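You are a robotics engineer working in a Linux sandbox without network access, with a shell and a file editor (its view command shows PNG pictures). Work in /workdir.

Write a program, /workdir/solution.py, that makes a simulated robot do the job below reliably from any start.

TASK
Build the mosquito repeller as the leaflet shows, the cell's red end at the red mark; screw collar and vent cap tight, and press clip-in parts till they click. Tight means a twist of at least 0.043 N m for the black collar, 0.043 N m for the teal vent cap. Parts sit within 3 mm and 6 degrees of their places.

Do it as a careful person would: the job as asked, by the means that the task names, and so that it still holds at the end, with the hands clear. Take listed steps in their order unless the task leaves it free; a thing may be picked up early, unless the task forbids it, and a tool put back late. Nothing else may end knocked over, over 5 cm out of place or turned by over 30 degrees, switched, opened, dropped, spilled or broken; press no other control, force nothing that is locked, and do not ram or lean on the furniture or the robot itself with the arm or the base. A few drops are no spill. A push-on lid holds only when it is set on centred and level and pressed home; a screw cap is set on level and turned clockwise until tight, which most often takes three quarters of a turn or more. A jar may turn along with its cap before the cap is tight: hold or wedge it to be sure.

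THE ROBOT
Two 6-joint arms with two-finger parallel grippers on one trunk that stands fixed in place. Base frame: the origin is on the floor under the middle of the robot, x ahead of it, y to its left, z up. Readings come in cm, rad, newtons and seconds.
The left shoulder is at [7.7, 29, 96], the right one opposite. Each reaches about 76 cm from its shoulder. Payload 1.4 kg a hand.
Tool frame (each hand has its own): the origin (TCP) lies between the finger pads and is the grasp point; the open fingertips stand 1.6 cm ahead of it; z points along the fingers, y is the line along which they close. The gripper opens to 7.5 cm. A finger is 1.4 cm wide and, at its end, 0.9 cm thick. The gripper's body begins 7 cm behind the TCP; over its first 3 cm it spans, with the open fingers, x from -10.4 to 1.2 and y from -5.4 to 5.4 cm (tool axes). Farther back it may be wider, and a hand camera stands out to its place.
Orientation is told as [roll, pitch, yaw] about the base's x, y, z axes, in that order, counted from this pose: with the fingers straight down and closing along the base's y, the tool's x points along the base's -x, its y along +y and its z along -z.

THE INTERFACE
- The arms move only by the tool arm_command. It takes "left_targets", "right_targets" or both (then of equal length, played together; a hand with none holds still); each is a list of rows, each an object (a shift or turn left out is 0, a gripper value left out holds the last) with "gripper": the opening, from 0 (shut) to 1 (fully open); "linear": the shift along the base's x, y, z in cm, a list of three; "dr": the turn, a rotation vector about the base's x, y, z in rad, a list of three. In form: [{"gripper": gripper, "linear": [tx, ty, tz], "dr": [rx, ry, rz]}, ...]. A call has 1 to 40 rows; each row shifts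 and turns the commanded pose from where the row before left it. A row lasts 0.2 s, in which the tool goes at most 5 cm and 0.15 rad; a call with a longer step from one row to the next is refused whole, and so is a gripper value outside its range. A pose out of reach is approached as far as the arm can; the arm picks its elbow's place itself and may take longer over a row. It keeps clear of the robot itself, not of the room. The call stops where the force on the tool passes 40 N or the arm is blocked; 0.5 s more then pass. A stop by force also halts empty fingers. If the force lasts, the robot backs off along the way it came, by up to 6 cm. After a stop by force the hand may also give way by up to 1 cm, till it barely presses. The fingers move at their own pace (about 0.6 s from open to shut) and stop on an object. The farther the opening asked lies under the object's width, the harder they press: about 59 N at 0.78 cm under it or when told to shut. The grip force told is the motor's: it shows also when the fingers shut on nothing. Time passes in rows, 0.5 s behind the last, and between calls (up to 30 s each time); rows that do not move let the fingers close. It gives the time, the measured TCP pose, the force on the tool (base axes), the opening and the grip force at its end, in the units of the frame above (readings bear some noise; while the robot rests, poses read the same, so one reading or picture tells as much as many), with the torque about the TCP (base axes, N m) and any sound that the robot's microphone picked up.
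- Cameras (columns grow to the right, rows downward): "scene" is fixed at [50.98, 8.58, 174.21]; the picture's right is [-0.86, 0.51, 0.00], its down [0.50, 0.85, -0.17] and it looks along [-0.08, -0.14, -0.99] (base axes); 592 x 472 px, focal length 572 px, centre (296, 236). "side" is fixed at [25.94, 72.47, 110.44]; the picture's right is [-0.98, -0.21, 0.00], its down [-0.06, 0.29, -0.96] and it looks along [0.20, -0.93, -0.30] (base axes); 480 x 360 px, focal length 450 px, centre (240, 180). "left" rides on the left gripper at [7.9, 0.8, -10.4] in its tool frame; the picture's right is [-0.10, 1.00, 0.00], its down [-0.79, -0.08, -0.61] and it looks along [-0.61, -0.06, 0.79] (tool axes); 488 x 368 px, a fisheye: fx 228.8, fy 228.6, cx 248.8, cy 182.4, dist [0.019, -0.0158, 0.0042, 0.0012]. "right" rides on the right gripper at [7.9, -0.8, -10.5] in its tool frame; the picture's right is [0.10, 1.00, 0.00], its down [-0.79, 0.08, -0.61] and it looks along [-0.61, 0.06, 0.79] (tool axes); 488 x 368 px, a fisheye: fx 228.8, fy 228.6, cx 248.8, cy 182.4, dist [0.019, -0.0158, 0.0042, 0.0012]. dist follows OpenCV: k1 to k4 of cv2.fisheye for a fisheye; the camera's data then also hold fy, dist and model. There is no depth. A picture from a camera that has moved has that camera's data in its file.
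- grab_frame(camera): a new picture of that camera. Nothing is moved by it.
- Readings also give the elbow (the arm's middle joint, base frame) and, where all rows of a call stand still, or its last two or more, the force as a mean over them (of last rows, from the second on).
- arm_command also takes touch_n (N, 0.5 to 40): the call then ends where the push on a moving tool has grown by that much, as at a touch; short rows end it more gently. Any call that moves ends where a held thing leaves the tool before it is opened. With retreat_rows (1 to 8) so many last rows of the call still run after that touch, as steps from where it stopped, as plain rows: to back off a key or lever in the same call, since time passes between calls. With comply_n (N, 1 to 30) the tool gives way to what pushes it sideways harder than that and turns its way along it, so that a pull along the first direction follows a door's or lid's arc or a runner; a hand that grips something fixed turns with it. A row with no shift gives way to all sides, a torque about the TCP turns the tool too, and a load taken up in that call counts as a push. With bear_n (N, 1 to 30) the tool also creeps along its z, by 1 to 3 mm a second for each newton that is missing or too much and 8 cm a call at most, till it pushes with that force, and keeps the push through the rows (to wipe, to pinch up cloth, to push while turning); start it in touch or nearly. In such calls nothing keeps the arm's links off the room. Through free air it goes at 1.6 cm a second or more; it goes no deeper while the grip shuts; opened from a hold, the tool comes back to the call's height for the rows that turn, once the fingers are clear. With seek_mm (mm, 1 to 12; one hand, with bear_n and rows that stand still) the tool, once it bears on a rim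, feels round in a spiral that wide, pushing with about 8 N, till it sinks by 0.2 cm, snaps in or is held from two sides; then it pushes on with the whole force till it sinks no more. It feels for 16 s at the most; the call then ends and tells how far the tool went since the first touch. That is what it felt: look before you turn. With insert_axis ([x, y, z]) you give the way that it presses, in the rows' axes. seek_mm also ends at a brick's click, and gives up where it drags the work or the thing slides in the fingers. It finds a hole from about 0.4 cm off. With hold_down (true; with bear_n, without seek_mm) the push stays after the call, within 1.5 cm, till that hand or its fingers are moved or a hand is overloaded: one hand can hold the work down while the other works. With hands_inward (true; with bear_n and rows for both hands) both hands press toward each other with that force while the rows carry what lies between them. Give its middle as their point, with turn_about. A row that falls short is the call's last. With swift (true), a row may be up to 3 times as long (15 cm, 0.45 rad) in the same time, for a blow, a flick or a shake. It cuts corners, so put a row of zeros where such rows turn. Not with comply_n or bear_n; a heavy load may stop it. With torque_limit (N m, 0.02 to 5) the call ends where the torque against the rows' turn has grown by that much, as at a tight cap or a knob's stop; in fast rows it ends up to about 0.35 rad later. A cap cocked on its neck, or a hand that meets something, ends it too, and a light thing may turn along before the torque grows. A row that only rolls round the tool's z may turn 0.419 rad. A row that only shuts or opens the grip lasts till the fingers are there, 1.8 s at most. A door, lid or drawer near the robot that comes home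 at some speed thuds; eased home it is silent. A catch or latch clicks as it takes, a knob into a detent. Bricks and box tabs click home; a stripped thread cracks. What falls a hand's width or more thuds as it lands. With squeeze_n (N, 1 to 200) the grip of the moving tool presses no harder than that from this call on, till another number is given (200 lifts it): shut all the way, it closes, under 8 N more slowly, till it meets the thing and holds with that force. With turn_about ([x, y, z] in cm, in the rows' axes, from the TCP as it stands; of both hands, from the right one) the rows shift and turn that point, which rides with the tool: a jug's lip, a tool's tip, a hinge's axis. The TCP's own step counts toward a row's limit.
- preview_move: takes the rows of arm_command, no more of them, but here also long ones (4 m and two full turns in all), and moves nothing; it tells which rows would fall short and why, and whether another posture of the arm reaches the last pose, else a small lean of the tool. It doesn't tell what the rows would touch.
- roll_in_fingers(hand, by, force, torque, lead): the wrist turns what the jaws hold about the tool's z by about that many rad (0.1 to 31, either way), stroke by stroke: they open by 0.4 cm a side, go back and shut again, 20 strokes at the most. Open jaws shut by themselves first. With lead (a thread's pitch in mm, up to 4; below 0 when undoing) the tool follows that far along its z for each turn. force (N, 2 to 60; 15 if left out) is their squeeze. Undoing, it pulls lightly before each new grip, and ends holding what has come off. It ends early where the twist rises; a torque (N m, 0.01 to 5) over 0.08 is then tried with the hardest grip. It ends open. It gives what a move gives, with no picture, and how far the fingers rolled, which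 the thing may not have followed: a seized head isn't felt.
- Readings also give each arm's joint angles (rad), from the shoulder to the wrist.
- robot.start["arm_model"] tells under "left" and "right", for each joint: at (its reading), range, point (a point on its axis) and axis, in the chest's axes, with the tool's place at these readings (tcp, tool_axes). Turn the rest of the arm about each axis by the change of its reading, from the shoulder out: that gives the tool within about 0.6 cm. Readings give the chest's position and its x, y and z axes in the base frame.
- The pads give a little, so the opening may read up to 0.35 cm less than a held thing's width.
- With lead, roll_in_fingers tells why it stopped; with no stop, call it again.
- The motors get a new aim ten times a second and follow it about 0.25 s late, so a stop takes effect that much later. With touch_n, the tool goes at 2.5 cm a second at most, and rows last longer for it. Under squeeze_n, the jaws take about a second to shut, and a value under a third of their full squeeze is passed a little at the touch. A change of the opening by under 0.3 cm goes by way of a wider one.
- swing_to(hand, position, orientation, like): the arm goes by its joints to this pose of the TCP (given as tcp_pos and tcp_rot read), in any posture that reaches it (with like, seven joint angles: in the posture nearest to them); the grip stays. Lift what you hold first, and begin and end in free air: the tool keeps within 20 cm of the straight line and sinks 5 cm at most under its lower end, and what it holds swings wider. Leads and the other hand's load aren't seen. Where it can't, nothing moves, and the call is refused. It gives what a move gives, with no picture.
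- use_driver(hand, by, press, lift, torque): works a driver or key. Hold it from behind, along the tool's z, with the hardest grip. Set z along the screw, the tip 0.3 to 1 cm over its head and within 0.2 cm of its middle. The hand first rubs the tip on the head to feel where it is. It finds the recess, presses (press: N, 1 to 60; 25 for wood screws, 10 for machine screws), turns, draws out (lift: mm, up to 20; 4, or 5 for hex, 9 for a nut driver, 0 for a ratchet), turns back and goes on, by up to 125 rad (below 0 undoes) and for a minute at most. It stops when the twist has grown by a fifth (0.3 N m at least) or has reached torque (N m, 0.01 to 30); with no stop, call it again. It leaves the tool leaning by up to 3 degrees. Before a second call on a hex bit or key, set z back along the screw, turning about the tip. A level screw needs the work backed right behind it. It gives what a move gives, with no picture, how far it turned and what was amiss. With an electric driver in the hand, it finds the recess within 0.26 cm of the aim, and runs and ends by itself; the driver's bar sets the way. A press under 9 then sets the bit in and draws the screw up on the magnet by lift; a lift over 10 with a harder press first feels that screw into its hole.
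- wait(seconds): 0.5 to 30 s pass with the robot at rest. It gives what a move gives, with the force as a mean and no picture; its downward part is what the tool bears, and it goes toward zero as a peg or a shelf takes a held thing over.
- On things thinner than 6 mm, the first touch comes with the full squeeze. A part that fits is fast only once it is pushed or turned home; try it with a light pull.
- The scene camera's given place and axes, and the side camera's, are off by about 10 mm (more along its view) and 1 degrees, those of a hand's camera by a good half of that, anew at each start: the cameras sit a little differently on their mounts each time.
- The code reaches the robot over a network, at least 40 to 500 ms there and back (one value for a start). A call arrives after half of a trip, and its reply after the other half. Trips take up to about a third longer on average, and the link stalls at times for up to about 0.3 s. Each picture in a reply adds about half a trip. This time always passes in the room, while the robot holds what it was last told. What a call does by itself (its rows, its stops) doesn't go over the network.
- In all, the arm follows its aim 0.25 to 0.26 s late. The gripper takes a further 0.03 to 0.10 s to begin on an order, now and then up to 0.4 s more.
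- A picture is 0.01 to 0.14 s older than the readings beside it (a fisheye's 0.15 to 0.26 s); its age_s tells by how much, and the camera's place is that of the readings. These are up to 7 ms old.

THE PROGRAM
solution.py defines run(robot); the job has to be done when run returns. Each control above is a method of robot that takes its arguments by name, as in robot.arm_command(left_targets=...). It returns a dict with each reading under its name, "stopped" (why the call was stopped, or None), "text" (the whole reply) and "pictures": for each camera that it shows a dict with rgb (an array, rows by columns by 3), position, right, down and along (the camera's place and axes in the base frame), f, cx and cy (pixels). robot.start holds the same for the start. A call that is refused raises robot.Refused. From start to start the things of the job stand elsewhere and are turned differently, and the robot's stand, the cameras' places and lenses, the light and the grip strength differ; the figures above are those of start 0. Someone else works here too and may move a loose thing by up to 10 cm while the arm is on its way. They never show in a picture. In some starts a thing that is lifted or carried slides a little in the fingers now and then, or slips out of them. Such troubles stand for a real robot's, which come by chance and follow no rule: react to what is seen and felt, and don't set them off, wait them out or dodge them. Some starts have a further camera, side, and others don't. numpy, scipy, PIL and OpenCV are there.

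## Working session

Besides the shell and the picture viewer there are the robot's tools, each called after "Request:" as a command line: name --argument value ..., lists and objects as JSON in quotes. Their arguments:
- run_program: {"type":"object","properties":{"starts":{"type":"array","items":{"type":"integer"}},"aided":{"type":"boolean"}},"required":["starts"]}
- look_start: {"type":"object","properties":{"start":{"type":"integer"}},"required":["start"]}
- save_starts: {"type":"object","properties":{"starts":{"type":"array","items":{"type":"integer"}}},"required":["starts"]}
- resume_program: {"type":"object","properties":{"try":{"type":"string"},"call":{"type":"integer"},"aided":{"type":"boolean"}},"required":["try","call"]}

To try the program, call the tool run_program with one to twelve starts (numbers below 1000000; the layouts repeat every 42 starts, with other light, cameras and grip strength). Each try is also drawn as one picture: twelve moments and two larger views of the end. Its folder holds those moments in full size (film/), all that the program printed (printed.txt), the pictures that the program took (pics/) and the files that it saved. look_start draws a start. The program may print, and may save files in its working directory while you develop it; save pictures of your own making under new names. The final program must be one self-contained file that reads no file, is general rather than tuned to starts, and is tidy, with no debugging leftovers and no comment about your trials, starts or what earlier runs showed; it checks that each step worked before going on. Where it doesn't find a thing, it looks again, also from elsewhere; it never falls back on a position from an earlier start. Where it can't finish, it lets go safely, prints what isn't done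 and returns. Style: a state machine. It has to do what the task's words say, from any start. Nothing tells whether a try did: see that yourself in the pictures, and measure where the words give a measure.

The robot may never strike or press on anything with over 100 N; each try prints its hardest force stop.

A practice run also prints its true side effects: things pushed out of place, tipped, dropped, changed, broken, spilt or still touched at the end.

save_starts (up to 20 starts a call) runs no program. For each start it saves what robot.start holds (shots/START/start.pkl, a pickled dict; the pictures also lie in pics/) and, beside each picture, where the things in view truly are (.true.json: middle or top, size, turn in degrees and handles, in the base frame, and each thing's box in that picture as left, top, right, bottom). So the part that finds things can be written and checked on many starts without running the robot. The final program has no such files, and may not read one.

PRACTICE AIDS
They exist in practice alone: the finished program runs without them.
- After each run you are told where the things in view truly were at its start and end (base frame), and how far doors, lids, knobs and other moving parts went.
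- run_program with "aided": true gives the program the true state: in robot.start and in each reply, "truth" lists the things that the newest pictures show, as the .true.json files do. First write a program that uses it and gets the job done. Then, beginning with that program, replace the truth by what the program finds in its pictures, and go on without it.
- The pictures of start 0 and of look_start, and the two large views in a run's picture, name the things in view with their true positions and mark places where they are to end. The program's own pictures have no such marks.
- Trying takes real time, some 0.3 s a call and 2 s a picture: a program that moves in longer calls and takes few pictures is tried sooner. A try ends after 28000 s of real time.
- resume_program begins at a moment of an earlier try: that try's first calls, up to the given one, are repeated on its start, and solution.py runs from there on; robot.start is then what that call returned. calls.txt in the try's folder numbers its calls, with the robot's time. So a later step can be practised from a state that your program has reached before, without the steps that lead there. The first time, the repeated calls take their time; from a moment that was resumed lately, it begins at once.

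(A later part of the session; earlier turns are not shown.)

View /workdir/v/a.png

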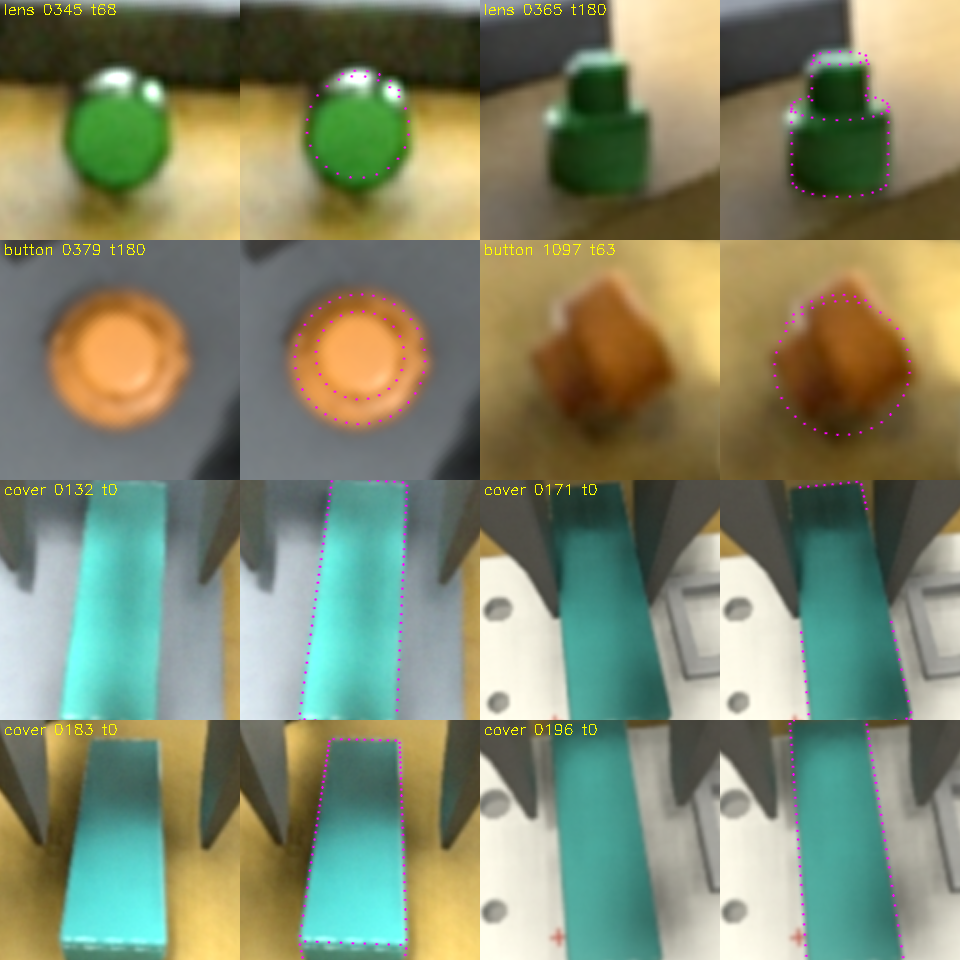

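```bash
cd /workdir; wc -l src/*.py; cat src/a_geometry.py src/b_arm.py
```

```text
   121 src/a_geometry.py
   288 src/b_arm.py
   180 src/c_shapes.py
   238 src/d_vision.py
    62 src/e_room.py
   232 src/f_hand.py
    58 src/g_parts.py
   207 src/h_find.py
   249 src/i_plan.py
   180 src/j_bench.py
   394 src/k_job.py
  2209 total
"""Builds the mosquito repeller.

Lengths are in cm and angles in rad; a pose is a 4 x 4 matrix in the base frame.
The hand cameras locate themselves and the parts by fitting edge models, a planner picks
grips (standing parts up or passing them between the hands where needed), and a state
machine takes the parts through the leaflet's steps, checking each before the next.
"""
from copy import copy
from dataclasses import dataclass, field
from itertools import product

import cv2
import numpy as np
from scipy.spatial.transform import Rotation

cv2.setNumThreads(1)

# ---------------------------------------------------------------- geometry

EX, EY, EZ = np.eye(3)
DOWN = np.diag([-1.0, 1.0, -1.0])
TABLE = 75.0
QUARTER = np.pi / 2
norm = np.linalg.norm


def dot(a, b):
    return a[..., 0] * b[..., 0] + a[..., 1] * b[..., 1] + a[..., 2] * b[..., 2]


def unit(v):
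    v = np.asarray(v, float)
    return v / (np.sqrt(np.einsum("...i,...i", v, v))[..., None] + 1e-12)


def cross(a, b):
    return np.stack([a[..., i] * b[..., j] - a[..., j] * b[..., i] for i, j in ((1, 2), (2, 0), (0, 1))], -1)


def rotation(vector):
    return cv2.Rodrigues(np.asarray(vector, float))[0]


def rotation_vector(R):
    return Rotation.from_matrix(R).as_rotvec()


def about(axis, angle):
    """Rotation matrices about a coordinate axis (0, 1, 2), for any array of angles."""
    angle = np.asarray(angle, float)
    i, j = (axis + 1) % 3, (axis + 2) % 3
    R = np.zeros(angle.shape + (3, 3))
    R[..., axis, axis] = 1
    R[..., i, i] = R[..., j, j] = np.cos(angle)
    R[..., j, i] = np.sin(angle)
    R[..., i, j] = -np.sin(angle)
    return R


def pose(R=np.eye(3), t=(0, 0, 0)):
    R, t = np.asarray(R, float), np.asarray(t, float)
    T = np.zeros(np.broadcast_shapes(R.shape[:-2], t.shape[:-1]) + (4, 4))
    T[..., :3, :3], T[..., :3, 3], T[..., 3, 3] = R, t, 1
    return T


def inverse(T):
    R = np.swapaxes(T[..., :3, :3], -1, -2)
    return pose(R, -(R @ T[..., :3, 3:])[..., 0])


def apply(T, X):
    return np.asarray(X, float) @ T[:3, :3].T + T[:3, 3]


def shifted(T, d):
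    T = T.copy()
    T[..., :3, 3] += d
    return T


def nudged(T, d):
    """T shifted by d[:3] and turned about its own origin by d[3:]."""
    return pose(rotation(d[3:]) @ T[:3, :3], T[:3, 3] + d[:3])


def gap(A, B):
    """The nudge that takes B to A."""
    return np.r_[A[:3, 3] - B[:3, 3], rotation_vector(A[:3, :3] @ B[:3, :3].T)]


def turn_onto(a, b):
    """The shortest rotation that takes direction a to direction b."""
    axis = cross(a, b)
    if norm(axis) < 1e-6:
        axis = cross(a, EX if abs(a[0]) < 0.9 else EY) * 1e-6
    return rotation(unit(axis * 1e6) * np.arctan2(norm(cross(a, b)), a @ b))


def angle_between(a, b):
    return np.arccos(np.clip(dot(a, b), -1, 1))


def wrap(angle, period=2 * np.pi):
    return (angle + period / 2) % period - period / 2


def lever(offset):
    """Turns a nudge about one point into the same motion about a point offset from it."""
    L = np.eye(6)
    L[:3, 3:] = cross(np.eye(3), np.asarray(offset, float)).T
    return L


def spread(*sigmas):
    return np.diag(np.square(sigmas).astype(float))


class Trouble(Exception):
    """A step did not work out; the state machine decides what to try next."""


# ---------------------------------------------------------------- the arms

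class Chain:
    """Closed-form kinematics. Joints: azimuth, shoulder, elbow, wrist pitch, wrist lean, roll."""

    REAL = [0, 1, 3, 4, 5, 6]
    ZERO = np.array([0, 0, 1, 1, 1, 0]) * np.pi / 2
    LEAST_ELBOW = -1.05

    def __init__(self, model, chest):
        point = np.array(model["point"])[self.REAL] + chest
        axis = np.array(model["axis"])[self.REAL]
        mirror = np.sign(axis[0, 2])
        self.sign = np.array([mirror, 1, 1, 1, -mirror, -mirror])
        u = self.joints(model["at"])
        self.low, self.high = np.sort(self.joints(np.array(model["range"]).T), axis=0)
        self.low[2] = max(self.low[2], self.LEAST_ELBOW)
        self.base = point[0] * [1, 1, 0]
        wrist = point[5] + axis[5] * ((point[4] - point[5]) @ axis[5])
        links = np.diff([self.base, point[1], point[2], point[3], wrist], axis=0) @ about(2, u[0])
        pitches = np.r_[0, np.cumsum(u[1:4])]
        self.links = np.array([about(1, -a) @ v * [1, 0, 1] for a, v in zip(pitches, links)])
        self.hand = np.array(model["tool_axes"]) @ (model["tcp"] + chest - wrist) * [1, 0, 1]

    def joints(self, reading):
        return (np.asarray(reading)[..., self.REAL] - self.ZERO) * self.sign

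    def frames(self, u):
        yaw = about(2, u[..., 0])
        pitches = np.cumsum(u[..., 1:4], -1)
        turns = [yaw] + [yaw @ about(1, pitches[..., k]) for k in range(3)]
        points = [self.base + 0 * yaw[..., 0]]
        for R, link in zip(turns, self.links):
            points.append(points[-1] + R @ link)
        R = turns[3] @ about(0, u[..., 4]) @ about(2, u[..., 5]) @ DOWN
        axes = [yaw[..., 2]] + [yaw[..., 1]] * 3 + [turns[3][..., 0], -R[..., 2]]
        return pose(R, points[-1] + R @ self.hand), points + points[-1:], axes

    def forward(self, u):
        return self.frames(np.asarray(u))[0]

    def jacobian(self, u, at=None):
        T, points, axes = self.frames(u)
        axes = np.array(axes)
        at = T[:3, 3] if at is None else at
        return np.vstack([cross(axes, at - np.array(points)).T, axes.T])

    def solve(self, T):
        """Joints for tool poses, and how far they stay inside their limits (negative: no)."""
        R = T[..., :3, :3]
        wrist = T[..., :3, 3] - R @ self.hand - self.base
        yaw = np.arctan2(wrist[..., 1], wrist[..., 0])
        M = about(2, -yaw) @ R @ DOWN
        lean = -np.arcsin(np.clip(M[..., 1, 2], -1, 1))
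        pitch = np.arctan2(M[..., 0, 2], M[..., 2, 2])
        roll = np.arctan2(M[..., 1, 0], M[..., 1, 1])
        last = about(1, pitch) @ self.links[3] + self.links[0]
        r = np.hypot(wrist[..., 0], wrist[..., 1]) - last[..., 0]
        z = wrist[..., 2] - last[..., 2]
        d, (a, b) = np.hypot(r, z), norm(self.links[1:3], axis=1)
        bends = np.arctan2(self.links[1:3, 0], self.links[1:3, 2])
        inner = lambda a, b: np.arccos(np.clip((a * a + d * d - b * b) / (2 * a * d), -1, 1))
        upper = np.arctan2(r, z) - inner(a, b) - bends[0]
        fore = np.arctan2(r, z) + inner(b, a) - bends[1]
        u = np.stack([yaw, upper, fore - upper, pitch - fore, lean, roll], -1)
        return u, np.minimum(u - self.low, self.high - u).min(-1)


class Calibration:
    """Kalman filter on how the true arm differs from its readings.

    State: joint offsets, play, sag under weight, a shift of the base, and a local
    remainder that is forgotten as the arm moves on.
    """

    PLAY = np.array([0.003, 0.001, 0.001, 0.002, 0.003, 0.0045])
    LOCAL = np.array([0.003, 0.003, 0.004, 0.005, 0.004, 0.005])

    def __init__(self, chain):
        self.chain = chain
        self.x = np.r_[np.zeros(6), self.PLAY, np.zeros(12)]
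        self.P = spread(*[0.03] * 6, *[0.0012] * 6, *[0.015] * 3, 2.5, 2.5, 0.5, *self.LOCAL)
        self.side = np.zeros(6)

    def follow(self, step):
        self.side = np.clip(self.side + step / (self.PLAY + 0.001), -1, 1)
        keep = np.exp(-np.abs(step[:5]).sum() / 0.8 - abs(step[5]) / 2)
        scale = np.r_[np.ones(18), [keep] * 6]
        self.x *= scale
        self.P *= np.outer(scale, scale)
        self.P[18:, 18:] += spread(*self.LOCAL) * (1 - keep ** 2) + 0.0002 ** 2 * np.eye(6)

    def terms(self, u, side=None):
        """The matrix that takes the state to joint errors."""
        T, points, axes = self.chain.frames(u)
        sag = np.zeros((6, 3))
        weight = 0.7 * points[4] + 0.3 * T[:3, 3]
        for k in range(3):
            sag[k + 1, k] = cross(weight - points[k + 1], -EZ) @ axes[k + 1] / 30
        side = self.side if side is None else side
        return np.hstack([np.eye(6), -np.diag(side), sag, np.zeros((6, 3)), np.eye(6)])

    def true_pose(self, u, side=None):
        return shifted(self.chain.forward(u + self.terms(u, side) @ self.x), self.x[15:18])

    def sensitivity(self, u, at):
        F = self.chain.jacobian(u, at) @ self.terms(u)
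        F[:3, 15:18] = np.eye(3)
        return F

    def joints_for(self, T, side=None):
        """The readings at which the tool truly has pose T."""
        u, _ = self.chain.solve(shifted(T, -self.x[15:18]))
        return u - self.terms(u - self.terms(u, side) @ self.x, side) @ self.x

    def solve(self, T):
        """Approximate readings and margins to the limits for many true poses."""
        u, _ = self.chain.solve(shifted(T, -self.x[15:18]))
        u = u - self.x[:6]
        return u, np.minimum(u - self.chain.low, self.chain.high - u).min(-1)

    def learn(self, F, prior, change, posterior):
        gain = self.P @ F.T @ np.linalg.inv(prior)
        self.x += gain @ change
        self.P -= gain @ (prior - posterior) @ gain.T


class Arm:
    """Moves one arm in joint space, leading each joint by its friction."""

    OPEN = 7.5
    LEVER = np.array([40, 35, 35, 24, 17, 6.0])
    FRICTION = np.array([[-5, -24, -14, -11, -10, -10], [5, 19, 11, 10, 10, 10]]) / 1000
    PULSES = (0.5, 1, 0.4, 1, 0.4, 1, 0.3, 0)
    IDLE_TWIST = 0.07       # what friction shows as while the hand turns freely (N m)
    STIFFNESS = np.array([80, 80, 80, 10, 10, 10.0])

    def __init__(self, robot, name):
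        self.robot, self.name = robot, name
        self.chain = Chain(robot.start["arm_model"][name], np.array(robot.start["chest position"]))
        self.cal = Calibration(self.chain)
        self.friction = self.FRICTION.copy()
        self.u, self.heard = None, ""
        self.read(robot.start)
        self.aim = self.u.copy()
        self.commanded = self.chain.forward(self.aim)

    def read(self, reply):
        self.reading = list(reply[self.name + "_joint angles"])
        u = self.chain.joints(self.reading)
        told = pose(Rotation.from_euler("xyz", reply[self.name + "_tcp_rot"]).as_matrix() @ DOWN, reply[self.name + "_tcp_pos"])
        weights = np.repeat([0.08, 1.3], 3)
        J = weights[:, None] * self.chain.jacobian(u)
        self.observe(u + np.linalg.solve(J.T @ J + np.eye(6), J.T @ (weights * gap(told, self.chain.forward(u)))))
        self.width = reply[self.name + "_gripper_width"]
        self.twist = reply[self.name + "_ft_torque"][2]
        self.heard += " ".join(line for line in reply["text"].splitlines() if line.startswith("heard"))

    def observe(self, u):
        if self.u is not None:
            self.cal.follow(u - self.u)
        self.u = u

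    @property
    def tool(self):
        return self.cal.true_pose(self.u)

    def send(self, aims, opening=None, **options):
        """Runs one row for each joint aim, adding rows wherever a step would be too long."""
        rows, last = [], self.commanded
        for aim in aims:
            aim = np.clip(aim, self.chain.low - [0, 0, 0.2, 0, 0, 0] + 0.005, self.chain.high - 0.005)
            d = gap(self.chain.forward(aim), last)
            n = int(max(norm(d[:3]) / 4.9, norm(d[3:]) / 0.147)) + 1
            rows += [d / n] * n
            last, self.aim = nudged(last, d), aim
        while rows:
            batch, rows = rows[:40], rows[40:]
            targets = [{"linear": d[:3].tolist(), "dr": d[3:].tolist()} for d in batch]
            if opening is not None:
                targets[0]["gripper"] = float(np.clip(opening / self.OPEN, 0, 1))
            reply = self.robot.arm_command(**{self.name + "_targets": targets}, **options)
            self.read(reply)
            if reply["stopped"] or "out of reach" in reply["text"]:
                self.resync()
                raise Trouble(f"the {self.name} arm did not get through: {reply['stopped'] or 'out of reach'}")
        self.commanded = last

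    def resync(self):
        """Stops and the robot's own routines shift the commanded pose; this sets it to where the arm stands."""
        self.aim = self.u.copy()
        self.commanded = T = self.chain.forward(self.aim)
        try:
            self.read(self.robot.swing_to(hand=self.name, position=T[:3, 3].tolist(), like=self.reading,
                                          orientation=Rotation.from_matrix(T[:3, :3] @ DOWN).as_euler("xyz").tolist()))
        except self.robot.Refused:
            pass

    def lead(self, heading):
        """How far the aim must be from a joint for it to slide (heading 1 or -1) or to rest (0)."""
        return self.friction.mean(0) + heading * np.ptp(self.friction, axis=0) / 2

    def heading(self, step):
        return np.sign(step) * (np.abs(step) * self.LEVER > 0.012)

    def adapt(self, goal, heading, gain):
        """A joint that fell short or went too far gets more or less lead the next time."""
        change = gain * np.clip(goal - self.u, -0.006, 0.006)
        self.friction += change * np.array([heading < 0, heading > 0])
        self.friction = np.clip(self.friction, *np.sort([0.35 * self.FRICTION, 1.9 * self.FRICTION], axis=0))

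    def follow(self, path, opening=None, free=True, ease=True):
        """Passes through joint waypoints, one to a row; at the last it eases off or keeps up its pull."""
        headings = self.heading(np.diff([self.u, *path], axis=0))
        aims = [u + self.lead(heading) for u, heading in zip(path, headings)]
        moved = np.abs(path[-1] - self.u) > 0.01
        self.send([*aims, aims[-1], *[aims[-1], path[-1] + self.lead(0.3 * headings[-1])] * ease], opening)
        self.adapt(path[-1], headings[-1] * moved, 0.3 * free)

    def nudge(self, step, free=True):
        """A small step. Short pulses beyond the friction move a joint more evenly than a steady pull."""
        heading = self.heading(step)
        goal = self.u + step * np.abs(heading)
        self.send([goal + self.lead(share * heading) + 0.002 * share * heading for share in self.PULSES])
        self.adapt(goal, heading, 0.4 * free)

    def with_play(self, step):
        """The step in the readings that gives this true step."""
        side = np.clip(self.cal.side + step / (self.cal.PLAY + 0.001), -1, 1)
        return step + 0.7 * (side - self.cal.side) * self.cal.x[6:12]

    def slopes(self, point):
        """How a point of the tool moves, and the tool turns, with each joint."""
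        return self.chain.jacobian(self.u, apply(self.chain.forward(self.u), point))

    def settle(self, T, point=(0, 0, 0), within=0.05, height=0.1, tilt=0.012, tries=6, above=None):
        """Servoes the tool to pose T, judged at a point of the tool. The wrist does the last bit.

        With `above`, the tool stays that much higher, at the place from which a dip leads to T.
        Returns how far the point had to go.
        """
        start = apply(self.tool, point)
        for _ in range(tries):
            J = self.slopes(point)
            miss = np.r_[apply(T, point) - apply(self.tool, point), gap(T, self.tool)[3:]]
            aside = np.eye(6)[:2]
            if above is not None:
                aside[:, 2] = -J[:2, 1] / J[2, 1]
                miss[:3] += above * J[:3, 1] / J[2, 1]
            if norm(aside @ miss) < within and abs(miss[2]) < height and norm(miss[3:]) < tilt:
                break
            step = np.r_[0, 0, 0, np.linalg.solve(aside @ J[:, 3:5], aside @ miss), 0]
            left = miss - J @ step
            by_wrist = abs(left[2]) < height and norm(left[3:]) < tilt
            self.nudge(self.with_play(step if by_wrist else np.linalg.solve(J, miss)))
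        return norm(apply(self.tool, point) - start)

    def dip(self, depth, point):
        """Sinks by the shoulder alone: on a slant, but along a line that friction can't bend."""
        step = -depth / self.slopes(point)[2, 1] * np.eye(6)[1]
        self.send([self.u + share * step + self.lead(self.heading(step)) for share in (0.25, 0.5, 0.75, 1, 1)])

    def push(self, force, point):
        """Bears down with a point of the tool (N)."""
        J = self.slopes(point)
        load = J[2] * -force / 100 / self.STIFFNESS
        lead = self.lead(self.heading(np.linalg.solve(J, -np.eye(6)[2])) * [0, 1, 1, 0, 0, 0])
        held = self.aim - self.u
        self.send([self.u + held + share * (lead + load - held) for share in (0.25, 0.5, 0.75, 1, 1, 1)])

    def relax(self):
        self.send([self.u + self.lead(0)] * 2)

    def routine(self, control, **arguments):
        """Runs one of the robot's own routines and takes the arm back afterwards."""
        reply = control(**arguments)
        self.read(reply)
        self.resync()
        return reply

    def seek(self, force):
        self.routine(self.robot.arm_command, **{self.name + "_targets": [{}, {}]},
                     bear_n=force, seek_mm=6, insert_axis=[0, 0, -1])

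    def grip(self, opening, **options):
        self.send([self.aim], opening, **options)
```

```bash
cd /workdir; cat src/c_shapes.py src/d_vision.py
```

```text
# ---------------------------------------------------------------- shapes

CREASE, ROUNDED, SIDE, MARK, DARK, LIGHT, COLD = range(7)
WOOD, SLATE, WHITE, BLACK, TEAL, GREEN, LIME, RED, AMBER, BROWN, BEIGE = range(11)
UNKNOWN = -1


class Shape:
    """A model made of boxes and drums: edges to fit, solids that hide, and coloured skin."""

    def __init__(self, colour, step):
        self.colour, self.step = colour, step
        self.edges, self.skin = np.zeros((0, 17)), np.zeros((0, 8))
        self.solids, self.hulls = [], []

    def spaced(self, length, step):
        n = max(2, round(length / step))
        return (np.arange(n) + 0.5) / n

    def circle(self, radius, step):
        n = max(12, 4 * round(1.57 * radius / step))
        return about(2, (np.arange(n) + 0.5) * 2 * np.pi / n)[..., 0]

    def edge(self, points, along, face_a, face_b, outward, kind, bulge=0.0):
        columns = [np.broadcast_to(v, points.shape) for v in (points, along, face_a, face_b, outward)]
        self.edges = np.vstack([self.edges, np.hstack(columns + [[[kind, bulge]] * len(points)])])

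    def line(self, a, b, *rest):
        self.edge(a + np.outer(self.spaced(norm(b - a), self.step), b - a), unit(b - a), *rest)

    def cover(self, points, normals, area, colour):
        colour = self.colour if colour is None else colour
        rest = [[area / len(points), colour]] * len(points)
        self.skin = np.vstack([self.skin, np.hstack([points, np.broadcast_to(normals, points.shape), rest])])

    def solid(self, normals, offsets, hull):
        self.solids.append((normals, offsets))
        self.hulls.append(hull)
        self.corners = np.vstack(self.hulls)
        self.middle = (self.corners.min(0) + self.corners.max(0)) / 2
        self.radius = norm(self.corners - self.middle, axis=1).max()
        outside = self.skin[:, :3] + 0.02 * self.skin[:, 3:6]
        self.skin = self.skin[~np.any([(outside @ N.T < b).all(1) for N, b in self.solids], 0)]
        return self

    def box(self, low, high, rounding=0.0, colour=None):
        low, high, axes = np.array(low, float), np.array(high, float), np.eye(3)
        centre, half = (low + high) / 2, (high - low) / 2
        inner = axes * (half - rounding)
        for k in range(3):
            i, j = (k + 1) % 3, (k + 2) % 3
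            for a in (-1, 1):
                for b in (-1, 1):
                    middle = centre + a * inner[i] + b * inner[j]
                    self.line(middle - inner[k], middle + inner[k], a * axes[i], b * axes[j],
                              unit(a * axes[i] + b * axes[j]), ROUNDED if rounding else CREASE, rounding)
                s, t = np.meshgrid(*(2 * self.spaced(half[m], self.step) - 1 for m in (i, j)))
                points = centre + a * half[k] * axes[k] + np.outer(s, inner[i]) + np.outer(t, inner[j])
                self.cover(points, a * axes[k], 4 * half[i] * half[j], colour)
        signs = np.array(np.meshgrid(*[(-1, 1)] * 3)).reshape(3, -1).T
        return self.solid(np.vstack([axes, -axes]), np.r_[high, -low] - 0.35 * rounding, centre + signs * half)

    def drum(self, radius, bottom, top, x=0.0, y=0.0, ends=(True, True), colour=None):
        centre, rim = np.array([x, y, 0.0]), self.circle(radius, self.step)
        for z, up, shown in zip((bottom, top), (-1, 1), ends):
            self.line(centre + bottom * EZ, centre + top * EZ, EZ, EZ, up * EZ, SIDE, radius)
            if shown:
                self.edge(centre + z * EZ + radius * rim, cross(EZ, rim), rim, up * EZ, unit(rim + up * EZ), CREASE)
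                rings = radius * self.spaced(radius, 2 * self.step)
                disc = np.vstack([r * self.circle(r, 2 * self.step) for r in rings])
                self.cover(centre + z * EZ + disc, up * EZ, np.pi * radius ** 2, colour)
        rim, levels = self.circle(radius, 2 * self.step), self.spaced(top - bottom, 2 * self.step)
        for level in levels:
            self.cover(centre + radius * rim + (bottom + level * (top - bottom)) * EZ, rim,
                       2 * np.pi * radius * (top - bottom) / len(levels), colour)
        rim = self.circle(1, 0.4)
        return self.solid(np.vstack([rim, EZ, -EZ]), np.r_[rim @ centre + 0.98 * radius, top, -bottom],
                          np.vstack([centre + radius * rim + z * EZ for z in (bottom, top)]))

    def hole(self, radius, z, x=0.0, y=0.0, up=1, kind=DARK):
        centre, rim = np.array([x, y, z]), self.circle(radius, min(self.step, 0.2))
        if kind is not None:
            self.edge(centre + radius * rim, cross(EZ, rim), up * EZ, up * EZ, rim, kind)
        self.skin[norm(self.skin[:, :3] - centre, axis=1) < radius + 0.05, 7] = UNKNOWN
        return self

    def patch(self, centre, u, v, kind=None, colour=UNKNOWN):
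        """A rectangle with half sides u and v on the face whose normal is u x v."""
        centre, u, v = (np.array(a, float) for a in (centre, u, v))
        normal, offset = unit(cross(u, v)), self.skin[:, :3] - centre
        self.skin = self.skin[(np.abs(offset @ normal) > 0.02) | (np.abs(offset @ u) > u @ u + 0.05)
                              | (np.abs(offset @ v) > v @ v + 0.05)]
        s, t = np.meshgrid(*(1.5 * self.spaced(norm(a), self.step) - 0.75 for a in (u, v)))
        self.cover(centre + np.outer(s, u) + np.outer(t, v), normal, 4 * norm(u) * norm(v), colour)
        for a, b in ((u, v), (v, u), (-u, v), (-v, u)) if kind is not None else ():
            self.line(centre + a - b, centre + a + b, normal, normal, unit(a), kind)
        return self

    def outline(self, eye, stride=1):
        """Edge points as seen from one or many eyes: place, direction, outward side, kind, rim, shown."""
        edges, eye = self.edges[::stride], eye[..., None, :]
        points, along, face_a, face_b, outward = (edges[:, k:k + 3] for k in range(0, 15, 3))
        kind, bulge = edges[:, 15].astype(int), edges[:, 16:]
        distance = np.sqrt(dot(eye - points, eye - points))[..., None]
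        ray = (eye - points) / distance
        a, b = dot(face_a, ray), dot(face_b, ray)
        side = unit(cross(along, ray))
        side *= np.where(kind == SIDE, outward[:, 2], np.sign(dot(side, outward)))[..., None]
        sine = np.minimum(bulge / distance, 0.9)
        rim = (a * b < 0) | (kind == SIDE)
        shown = np.choose(kind, [np.maximum(a, b) > 0.04, rim, rim, a > 0.2, a > 0.2, np.minimum(a, b) > 0.2,
                                 rim | (a == b) & (a > 0.2)])
        points = points + bulge * (side * np.sqrt(1 - sine ** 2) + ray * sine)
        return points, along, side, kind, rim, shown & (np.abs(dot(along, ray)) < 0.97)

    def hides(self, points, eye):
        hidden = np.zeros(len(points), bool)
        for normals, offsets in self.solids:
            rate = (eye - points) @ normals.T + 1e-9
            t = (offsets - 0.03 - points @ normals.T) / rate
            hidden |= np.where(rate < 0, t, 0).max(1) < np.where(rate > 0, t, 1).min(1)
        return hidden


FOOT_TOP, SOCKET_X, BAY_X, LAMP_X = 2.42, -3.56, 2.25, 5.855
PAD_HALF, PAD_TOP = np.array([11.2, 14.5]), 1.4


def pad_shape():
    """The pad is colder in colour than the wood around it, and lighter on top than at its sides."""
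    shape = Shape(SLATE, 0.6).box((*-PAD_HALF, 0), (*PAD_HALF, PAD_TOP))
    rim = shape.edges[shape.edges[:, 5] == 0]
    rim[:, 14], rim[:, 15] = 0, COLD
    top = rim[rim[:, 2] > 1]
    top[:, 15] = LIGHT
    shape.edges = np.vstack([rim, top])
    return shape


def plug_shape(colour, head, stem, neck, top):
    return Shape(colour, 0.15).drum(head, neck, top).drum(stem, 0, neck, ends=(True, False))


def with_pins(shape, length, places):
    for x, y in places:
        shape.box((x - 0.14, y - 0.14, 0), (x + 0.14, y + 0.14, length), 0.1)
    return shape


SHAPES = {
    "trunk": Shape(BLACK, 20).box((-12, -44, 81), (17, 44, 86.5)),
    "leaflet": Shape(WHITE, 1.5).box((0, -21.5, -0.1), (33, 21.5, 0)),
    "pad": pad_shape(),
    "foot": Shape(WHITE, 0.4).box((-7.6, -5, 0), (7.6, 5, FOOT_TOP), 0.4)
    .box((SOCKET_X - 2.44, -2.13, FOOT_TOP - 0.2), (SOCKET_X + 2.44, 2.13, 3.2), colour=UNKNOWN)
    .patch((SOCKET_X, 0, 3.2), (1.86, 0, 0), (0, 1.57, 0), MARK)
    .patch((BAY_X, 0, FOOT_TOP), (0.96, 0, 0), (0, 3.31, 0), DARK)
    .hole(0.19, FOOT_TOP, BAY_X, 3.91).hole(0.19, FOOT_TOP, BAY_X, -3.91)
    .hole(0.385, FOOT_TOP, LAMP_X, 2).hole(0.59, FOOT_TOP, LAMP_X, -2),
    "cell": Shape(GREEN, 0.25).drum(0.9, 0, 5.2, ends=(True, False))
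    .drum(0.9, 5.2, 6.4, ends=(False, True), colour=RED).hole(0.8, 0, up=-1, kind=None),
    "cover": with_pins(Shape(TEAL, 0.3).box((-1.35, -4.4, 0.55), (1.35, 4.4, 1.9))
                       .patch((0, 0, 0.55), (0, 4.15, 0), (1.08, 0, 0), DARK, TEAL), 0.55, [(0, -3.91), (0, 3.91)]),
    "lens": plug_shape(LIME, 0.61, 0.35, 0.62, 1.6),
    "button": plug_shape(AMBER, 0.86, 0.56, 0.62, 1.6),
    "refill": Shape(AMBER, 0.25).box((-1.8, -1.5, 0), (1.8, 1.5, 4.26), 0.46).drum(0.9, 4.2, 5.4).hole(0.567, 5.4)
    .patch((0, -1.5, 2.75), (1.2, 0, 0), (0, 0, 0.95), colour=WHITE),
    "holder": plug_shape(WHITE, 0.83, 0.54, 0.6, 1.4).hole(0.335, 1.4).hole(0.335, 0, up=-1),
    "collar": Shape(BLACK, 0.2).drum(1.29, 0, 2.2).hole(0.48, 2.2, kind=MARK).hole(1.0, 0, up=-1, kind=MARK),
    "wick": Shape(BEIGE, 0.3).drum(0.35, 0, 8.5),
    "shell": Shape(WHITE, 0.3).box((-2.8, -2.5, 0), (2.8, 2.5, 6.83), 0.12).drum(1.98, 6.8, 7.4)
    .hole(1.69, 7.4, kind=MARK).patch((0, -2.5, 2.7), (0.45, 0, 0), (0, 0, 1.2), colour=AMBER)
    .patch((0, 0, 0), (0, 2.2, 0), (2.5, 0, 0), DARK),
    "ring": with_pins(Shape(BROWN, 0.2).drum(1.42, 0.42, 2.2).hole(0.53, 2.2).hole(0.53, 0.42, up=-1)
                      .patch((1.05, 0, 2.2), (0.3, 0, 0), (0, 0.2, 0), COLD)
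                      .patch((-1.05, 0, 2.2), (0.3, 0, 0), (0, 0.2, 0), COLD), 0.42, [(-1, 0), (1, 0)]),
    "cap": Shape(TEAL, 0.25).drum(2.44, 0, 2.4).hole(0.64, 2.4, kind=MARK).hole(2.05, 0, up=-1),
}


# ---------------------------------------------------------------- fitting shapes to pictures

# For each colour: the mean of (log red/green, log blue/green, log brightness), taken relative
# to the pad, and the lower triangle of the root of its covariance.
COLOURS = np.array([
    (0.245, -0.582, 0.018, 0.030, -0.073, 0.062, -0.001, 0.020, 0.266),
    (-0.003, 0.003, -0.036, 0.016, -0.001, 0.015, 0.017, 0.035, 0.181),
    (0.078, -0.112, 0.295, 0.024, -0.023, 0.029, -0.040, 0.166, 0.288),
    (0.071, -0.110, -0.850, 0.059, -0.106, 0.063, 0.004, 0.130, 0.280),
    (-0.612, -0.092, -0.045, 0.130, -0.007, 0.027, 0.061, -0.013, 0.319),
    (-0.445, -0.407, -0.071, 0.070, 0.034, 0.029, -0.014, -0.029, 0.241),
    (-0.589, -0.744, -0.109, 0.138, 0.019, 0.077, -0.065, 0.119, 0.292),
    (0.879, -0.182, -0.171, 0.144, -0.031, 0.041, -0.020, 0.006, 0.244),
    (0.460, -0.720, -0.250, 0.070, -0.170, 0.117, 0.066, 0.010, 0.361),
    (0.522, -0.227, -0.188, 0.079, -0.054, 0.044, 0.135, -0.024, 0.353),
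    (0.133, -0.218, -0.064, 0.028, -0.032, 0.031, 0.116, 0.007, 0.284)], np.float32)


class Thing:
    """A shape with a pose and its covariance. A fitted part rides on its base; a level one rests flat."""

    def __init__(self, name, T, cov=None, base=None, shape=None, level=False):
        self.name, self.local, self.cov, self.base = name, T, cov, base
        self.shape, self.level, self.rating = shape or SHAPES[name], level, 0.0

    @property
    def T(self):
        return self.local if self.base is None else self.base.T @ self.local

    @T.setter
    def T(self, T):
        self.local, self.base = T, None

    @property
    def middle(self):
        return apply(self.T, self.shape.middle)


class View:
    """A picture, with the camera's pose and the pixels that the hand itself covers."""

    def __init__(self, picture, T=None, cov=None):
        self.image = cv2.GaussianBlur(picture["rgb"].astype(np.float32), (0, 0), 0.6)
        self.focal = np.array([picture["f"], picture.get("fy", picture["f"])])
        self.centre = np.array([picture["cx"], picture["cy"]]) - 0.5
        self.dist = picture["dist"] if picture.get("model") == "fisheye" else None
        u, _, v = np.linalg.svd(np.array([picture["right"], picture["down"], picture["along"]]).T)
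        self.T, self.cov = pose(u @ v, picture["position"]) if T is None else T, cov
        self.free = np.pad(np.ones(np.array(self.image.shape[:2]) - 8, np.uint8), 4)
        if self.dist is not None:
            self.free *= cv2.circle(np.zeros_like(self.free), self.centre.astype(int), 238, 1, -1)
        self.white, self.sensitivity, self.maps = np.ones(3), None, {}

    @property
    def eye(self):
        return self.T[:3, 3]

    def moved(self, T):
        view = copy(self)
        view.T = T
        return view

    def project(self, X):
        return self.pixels((np.asarray(X, float) - self.eye) @ self.T[:3, :3])

    def pixels(self, X):
        if self.dist is None:
            return self.centre + self.focal * X[..., :2] / np.maximum(X[..., 2:], 1e-3)
        r = np.hypot(X[..., 0], X[..., 1]) + 1e-9
        angle = np.arctan2(r, X[..., 2])
        s, k = np.minimum(angle * angle, 2.5), self.dist
        angle *= 1 + s * (k[0] + s * (k[1] + s * (k[2] + s * k[3])))
        return self.centre + self.focal * X[..., :2] * (angle / r)[..., None]

    def sample(self, uv, image=None):
        image = self.image if image is None else image
        flat = np.zeros((-(-uv.size // 1024) * 512 + 512, 2), np.float32)
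        flat[:uv.size // 2] = uv.reshape(-1, 2)
        values = cv2.remap(image, flat.reshape(-1, 512, 2), None, cv2.INTER_LINEAR)
        return values.reshape(len(flat), -1)[:uv.size // 2].reshape(uv.shape[:-1] + image.shape[2:])

    def shows(self, uv):
        return self.free[self.cells(uv)] > 0

    def cells(self, uv):
        return tuple(np.clip(uv[..., k] + 0.5, 0, self.free.shape[1 - k] - 1).astype(np.intp) for k in (1, 0))

    def edginess(self, uv, tangent):
        """From -0.3 to 0.7: how clearly an edge runs through these pixels in these directions."""
        if "edges" not in self.maps:
            dx, dy = (cv2.Sobel(self.image, -1, k, 1 - k) / 8 for k in (1, 0))
            channels = []
            for angle in np.arange(6) * np.pi / 6:
                across, along = (((dy * np.cos(a) - dx * np.sin(a)) ** 2).mean(2) for a in np.float32([angle, angle + QUARTER]))
                strength = cv2.dilate(across / (across + 3 * along + 9), np.ones((2, 2)), anchor=(0, 0))
                channels.append((255 * cv2.GaussianBlur(strength, (0, 0), 1.0)).astype(np.uint8))
            self.maps["edges"] = np.array(channels)
        channel = np.rint(np.arctan2(tangent[..., 1], tangent[..., 0]) * 6 / np.pi).astype(int) % 6
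        at = self.cells(uv - 0.5)
        return (self.maps["edges"][(channel, *at)] / 255 - 0.3) * self.free[at]

    def likeness(self, uv, colours):
        """From -0.4 to 0.6: how much more these pixels look like their colours than like any other."""
        if "colours" not in self.maps:
            r, g, b = np.log(self.image * np.float32(75 / self.white) + 12).transpose(2, 0, 1) - np.float32(np.log(87))
            odds = []
            for m0, m1, m2, l00, l10, l11, l20, l21, l22 in COLOURS:
                u = (r - g - m0) / l00
                v = (b - g - m1 - l10 * u) / l11
                w = ((r + g + b) / 3 - m2 - l20 * u - l21 * v) / l22
                odds.append((1 + (u * u + v * v + w * w) / 4) ** -3.5 / (l00 * l11 * l22))
            rest = odds[WOOD] + odds[SLATE] + 0.05 * sum(odds[TEAL:BEIGE]) + 0.01 * odds[WHITE] + 0.03
            self.maps["colours"] = np.array([(255 * p / (p + rest)).astype(np.uint8) for p in odds])
        at = self.cells(uv)
        return (self.maps["colours"][(colours, *at)] / 255 - 0.4) * self.free[at]

    def without(self, things, border=1):
        """The same view with these things blanked out."""
        view = copy(self)
        view.free = self.free.copy()
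        for thing in things:
            X = apply(thing.T, np.vstack([thing.shape.edges[:, :3], thing.shape.corners]))
            X = X[unit(X - self.eye) @ self.T[:3, 2] > 0.2]
            if len(X) > 2:
                hull = cv2.convexHull(np.rint(self.project(X)).astype(np.int32))
                cv2.polylines(cv2.fillConvexPoly(view.free, hull, 0), [hull], True, 0, border)
        return view

    def unhidden(self, X, others):
        clear, rays = np.ones(len(X), bool), unit(X - self.eye)
        for other in others:
            to = other.middle - self.eye
            near = np.flatnonzero(clear & ((rays @ to) ** 2 > to @ to - other.shape.radius ** 2))
            if len(near):
                back = inverse(other.T)
                clear[near] = ~other.shape.hides(apply(back, X[near]), apply(back, self.eye))
        return clear

    def contour(self, thing, scene):
        """Visible edge points of a thing: in space, in the picture, their normals and kinds."""
        T = thing.T
        eye = apply(inverse(T), self.eye)
        points, along, side, kind, rim, keep = thing.shape.outline(eye)
        X = apply(T, points)
        uv = self.project(X + 0.01 * np.stack([0 * X, along @ T[:3, :3].T, side @ T[:3, :3].T]))
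        keep &= self.shows(uv[0])
        keep[keep] = ~thing.shape.hides((points + 0.04 * side * rim[:, None])[keep], eye)
        keep[keep] = self.unhidden(X[keep], [o for o in scene if o.name != thing.name])
        normal = unit(uv[1] - uv[0])[:, ::-1] * [1, -1]
        normal *= np.sign((normal * (uv[2] - uv[0])).sum(1))[:, None]
        return X[keep], uv[0, keep], normal[keep], kind[keep]

    def find_edges(self, uv, normal, kind, reach):
        """How far along each normal the picture's edge lies (px), and how distinct it is."""
        s = np.arange(-reach - 0.5, reach + 0.6, 0.5)
        line = uv[:, None] + s[:, None] * normal[:, None]
        tangent = normal[:, None, ::-1] * [1, -1]
        colours = self.sample(np.stack([line - tangent, line, line + tangent])).mean(0)
        change = colours[:, 2:] - colours[:, :-2]
        light = change.mean(2)
        g = np.sqrt(light ** 2 + 1.5 * ((change - light[..., None]) ** 2).sum(2))
        signed = np.maximum([light, -light, 0.7 * (change[..., 0] - change[..., 2])], 0)
        g, s = np.choose(kind[:, None], [g, g, g, g, *signed]), s[1:-1]
        peak = (g[:, 1:-1] >= g[:, :-2]) & (g[:, 1:-1] > g[:, 2:])
        j = (peak * np.sqrt(g[:, 1:-1]) * np.exp(-0.5 * (s[1:-1] / (0.6 * reach)) ** 2)).argmax(1)
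        i = np.arange(len(g))
        a, b, c = g[i, j], g[i, j + 1], g[i, j + 2]
        offset = s[j + 1] + 0.5 * np.clip(0.5 * (a - c) / np.minimum(a - 2 * b + c, -1e-6), -1, 1)
        return offset, peak[i, j] * b * b / (b * b + 16)

    def slope(self, X, normal):
        """Pixels along each normal for each cm that X moves."""
        uv = self.project(X + 0.01 * np.vstack([np.zeros(3), np.eye(3)])[:, None])
        return ((uv[1:] - uv[0]) * normal).sum(2).T / 0.01

    def skin(self, thing, scene, masked=True):
        """Visible skin points of a thing: pixels, colours and the area of each (px)."""
        skin, eye = thing.shape.skin, apply(inverse(thing.T), self.eye)
        to = eye - skin[:, :3]
        facing = (skin[:, 3:6] * unit(to)).sum(1)
        X = apply(thing.T, skin[:, :3])
        uv = self.project(X)
        keep = (facing > 0.15) & (skin[:, 7] != UNKNOWN) & (self.shows(uv) | (not masked))
        keep[keep] = ~thing.shape.hides(skin[keep, :3] + 0.04 * skin[keep, 3:6], eye)
        keep[keep] = self.unhidden(X[keep], [o for o in scene if o.name != thing.name])
        area = skin[:, 6] * facing * self.focal.prod() / (to * to).sum(1)
        return uv[keep], skin[keep, 7].astype(int), area[keep]


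def best_nudge(view, things, scene, centre, cov):
    """The motion of some things about a centre, as likely as cov tells, that best lays their edges on the picture's."""
    X, uv, normal, _ = (np.concatenate(column) for column in zip(*(view.contour(thing, scene) for thing in things)))
    X, uv, normal = (column[::1 + len(X) // 250] for column in (X, uv, normal))
    slopes, root = np.stack([view.slope(X, axis) for axis in np.eye(2)], 1), np.linalg.cholesky(cov)
    J = np.concatenate([slopes, cross((X - centre)[:, None], slopes)], 2) @ root
    rng, best = np.random.default_rng(0), np.zeros((1, 6))
    for scale in (1.4, 0.6, 0.25):
        tries = np.vstack([best, best[rng.integers(len(best), size=700)] + scale * rng.normal(size=(700, 6))])
        score = view.edginess(uv + np.moveaxis(J @ tries.T, 2, 0), normal[:, ::-1] * [1, -1]).sum(1)
        best = tries[np.argsort(0.1 * (tries ** 2).sum(1) - score)[:20]]
    return root @ best[0]


def adjust(views, things, free, scene, reaches, starts=()):
    """Moves the free views and things until the things' edges lie on those in the pictures.

    Their covariances serve as priors and are updated. Returns, for each thing, how many
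    of its edge points were matched and how many were in view.
    """
    slots = {id(m): np.arange(6) + 6 * k for k, m in enumerate(free)}
    priors = [(m.T, np.linalg.inv(m.cov)) for m in free]
    for m, T in zip(free, starts):
        m.T = T
    for reach in reaches:
        H, b = np.zeros((6 * len(free),) * 2), np.zeros(6 * len(free))
        for m, (T, information) in zip(free, priors):
            H[np.ix_(*[slots[id(m)]] * 2)], b[slots[id(m)]] = information, information @ gap(T, m.T)
        matches = {thing.name: np.zeros(2) for thing in things}
        for view, thing in product(views, things):
            X, uv, normal, kind = view.contour(thing, scene)
            if len(X) < 3:
                continue
            offset, weight = view.find_edges(uv, normal, kind, reach)
            matches[thing.name] += (weight * np.exp(-offset ** 2)).sum(), len(X)
            movers = [(m, sign) for m, sign in ((thing.base or thing, 1), (view, -1)) if id(m) in slots]
            if movers:
                slope = view.slope(X, normal)
                J = np.hstack([sign * np.c_[slope, cross(X - m.T[:3, 3], slope)] for m, sign in movers])
                weight /= (1 + (offset / (0.25 * reach)) ** 2) * (0.25 * reach) ** 2
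                at = np.concatenate([slots[id(m)] for m, _ in movers])
                H[np.ix_(at, at)] += J.T @ (J * weight[:, None])
                b[at] += J.T @ (weight * offset)
        cov = np.linalg.inv(H) if free else None
        for m in free:
            m.T, m.cov = nudged(m.T, cov[slots[id(m)]] @ b), cov[np.ix_(*[slots[id(m)]] * 2)]
    return matches
```

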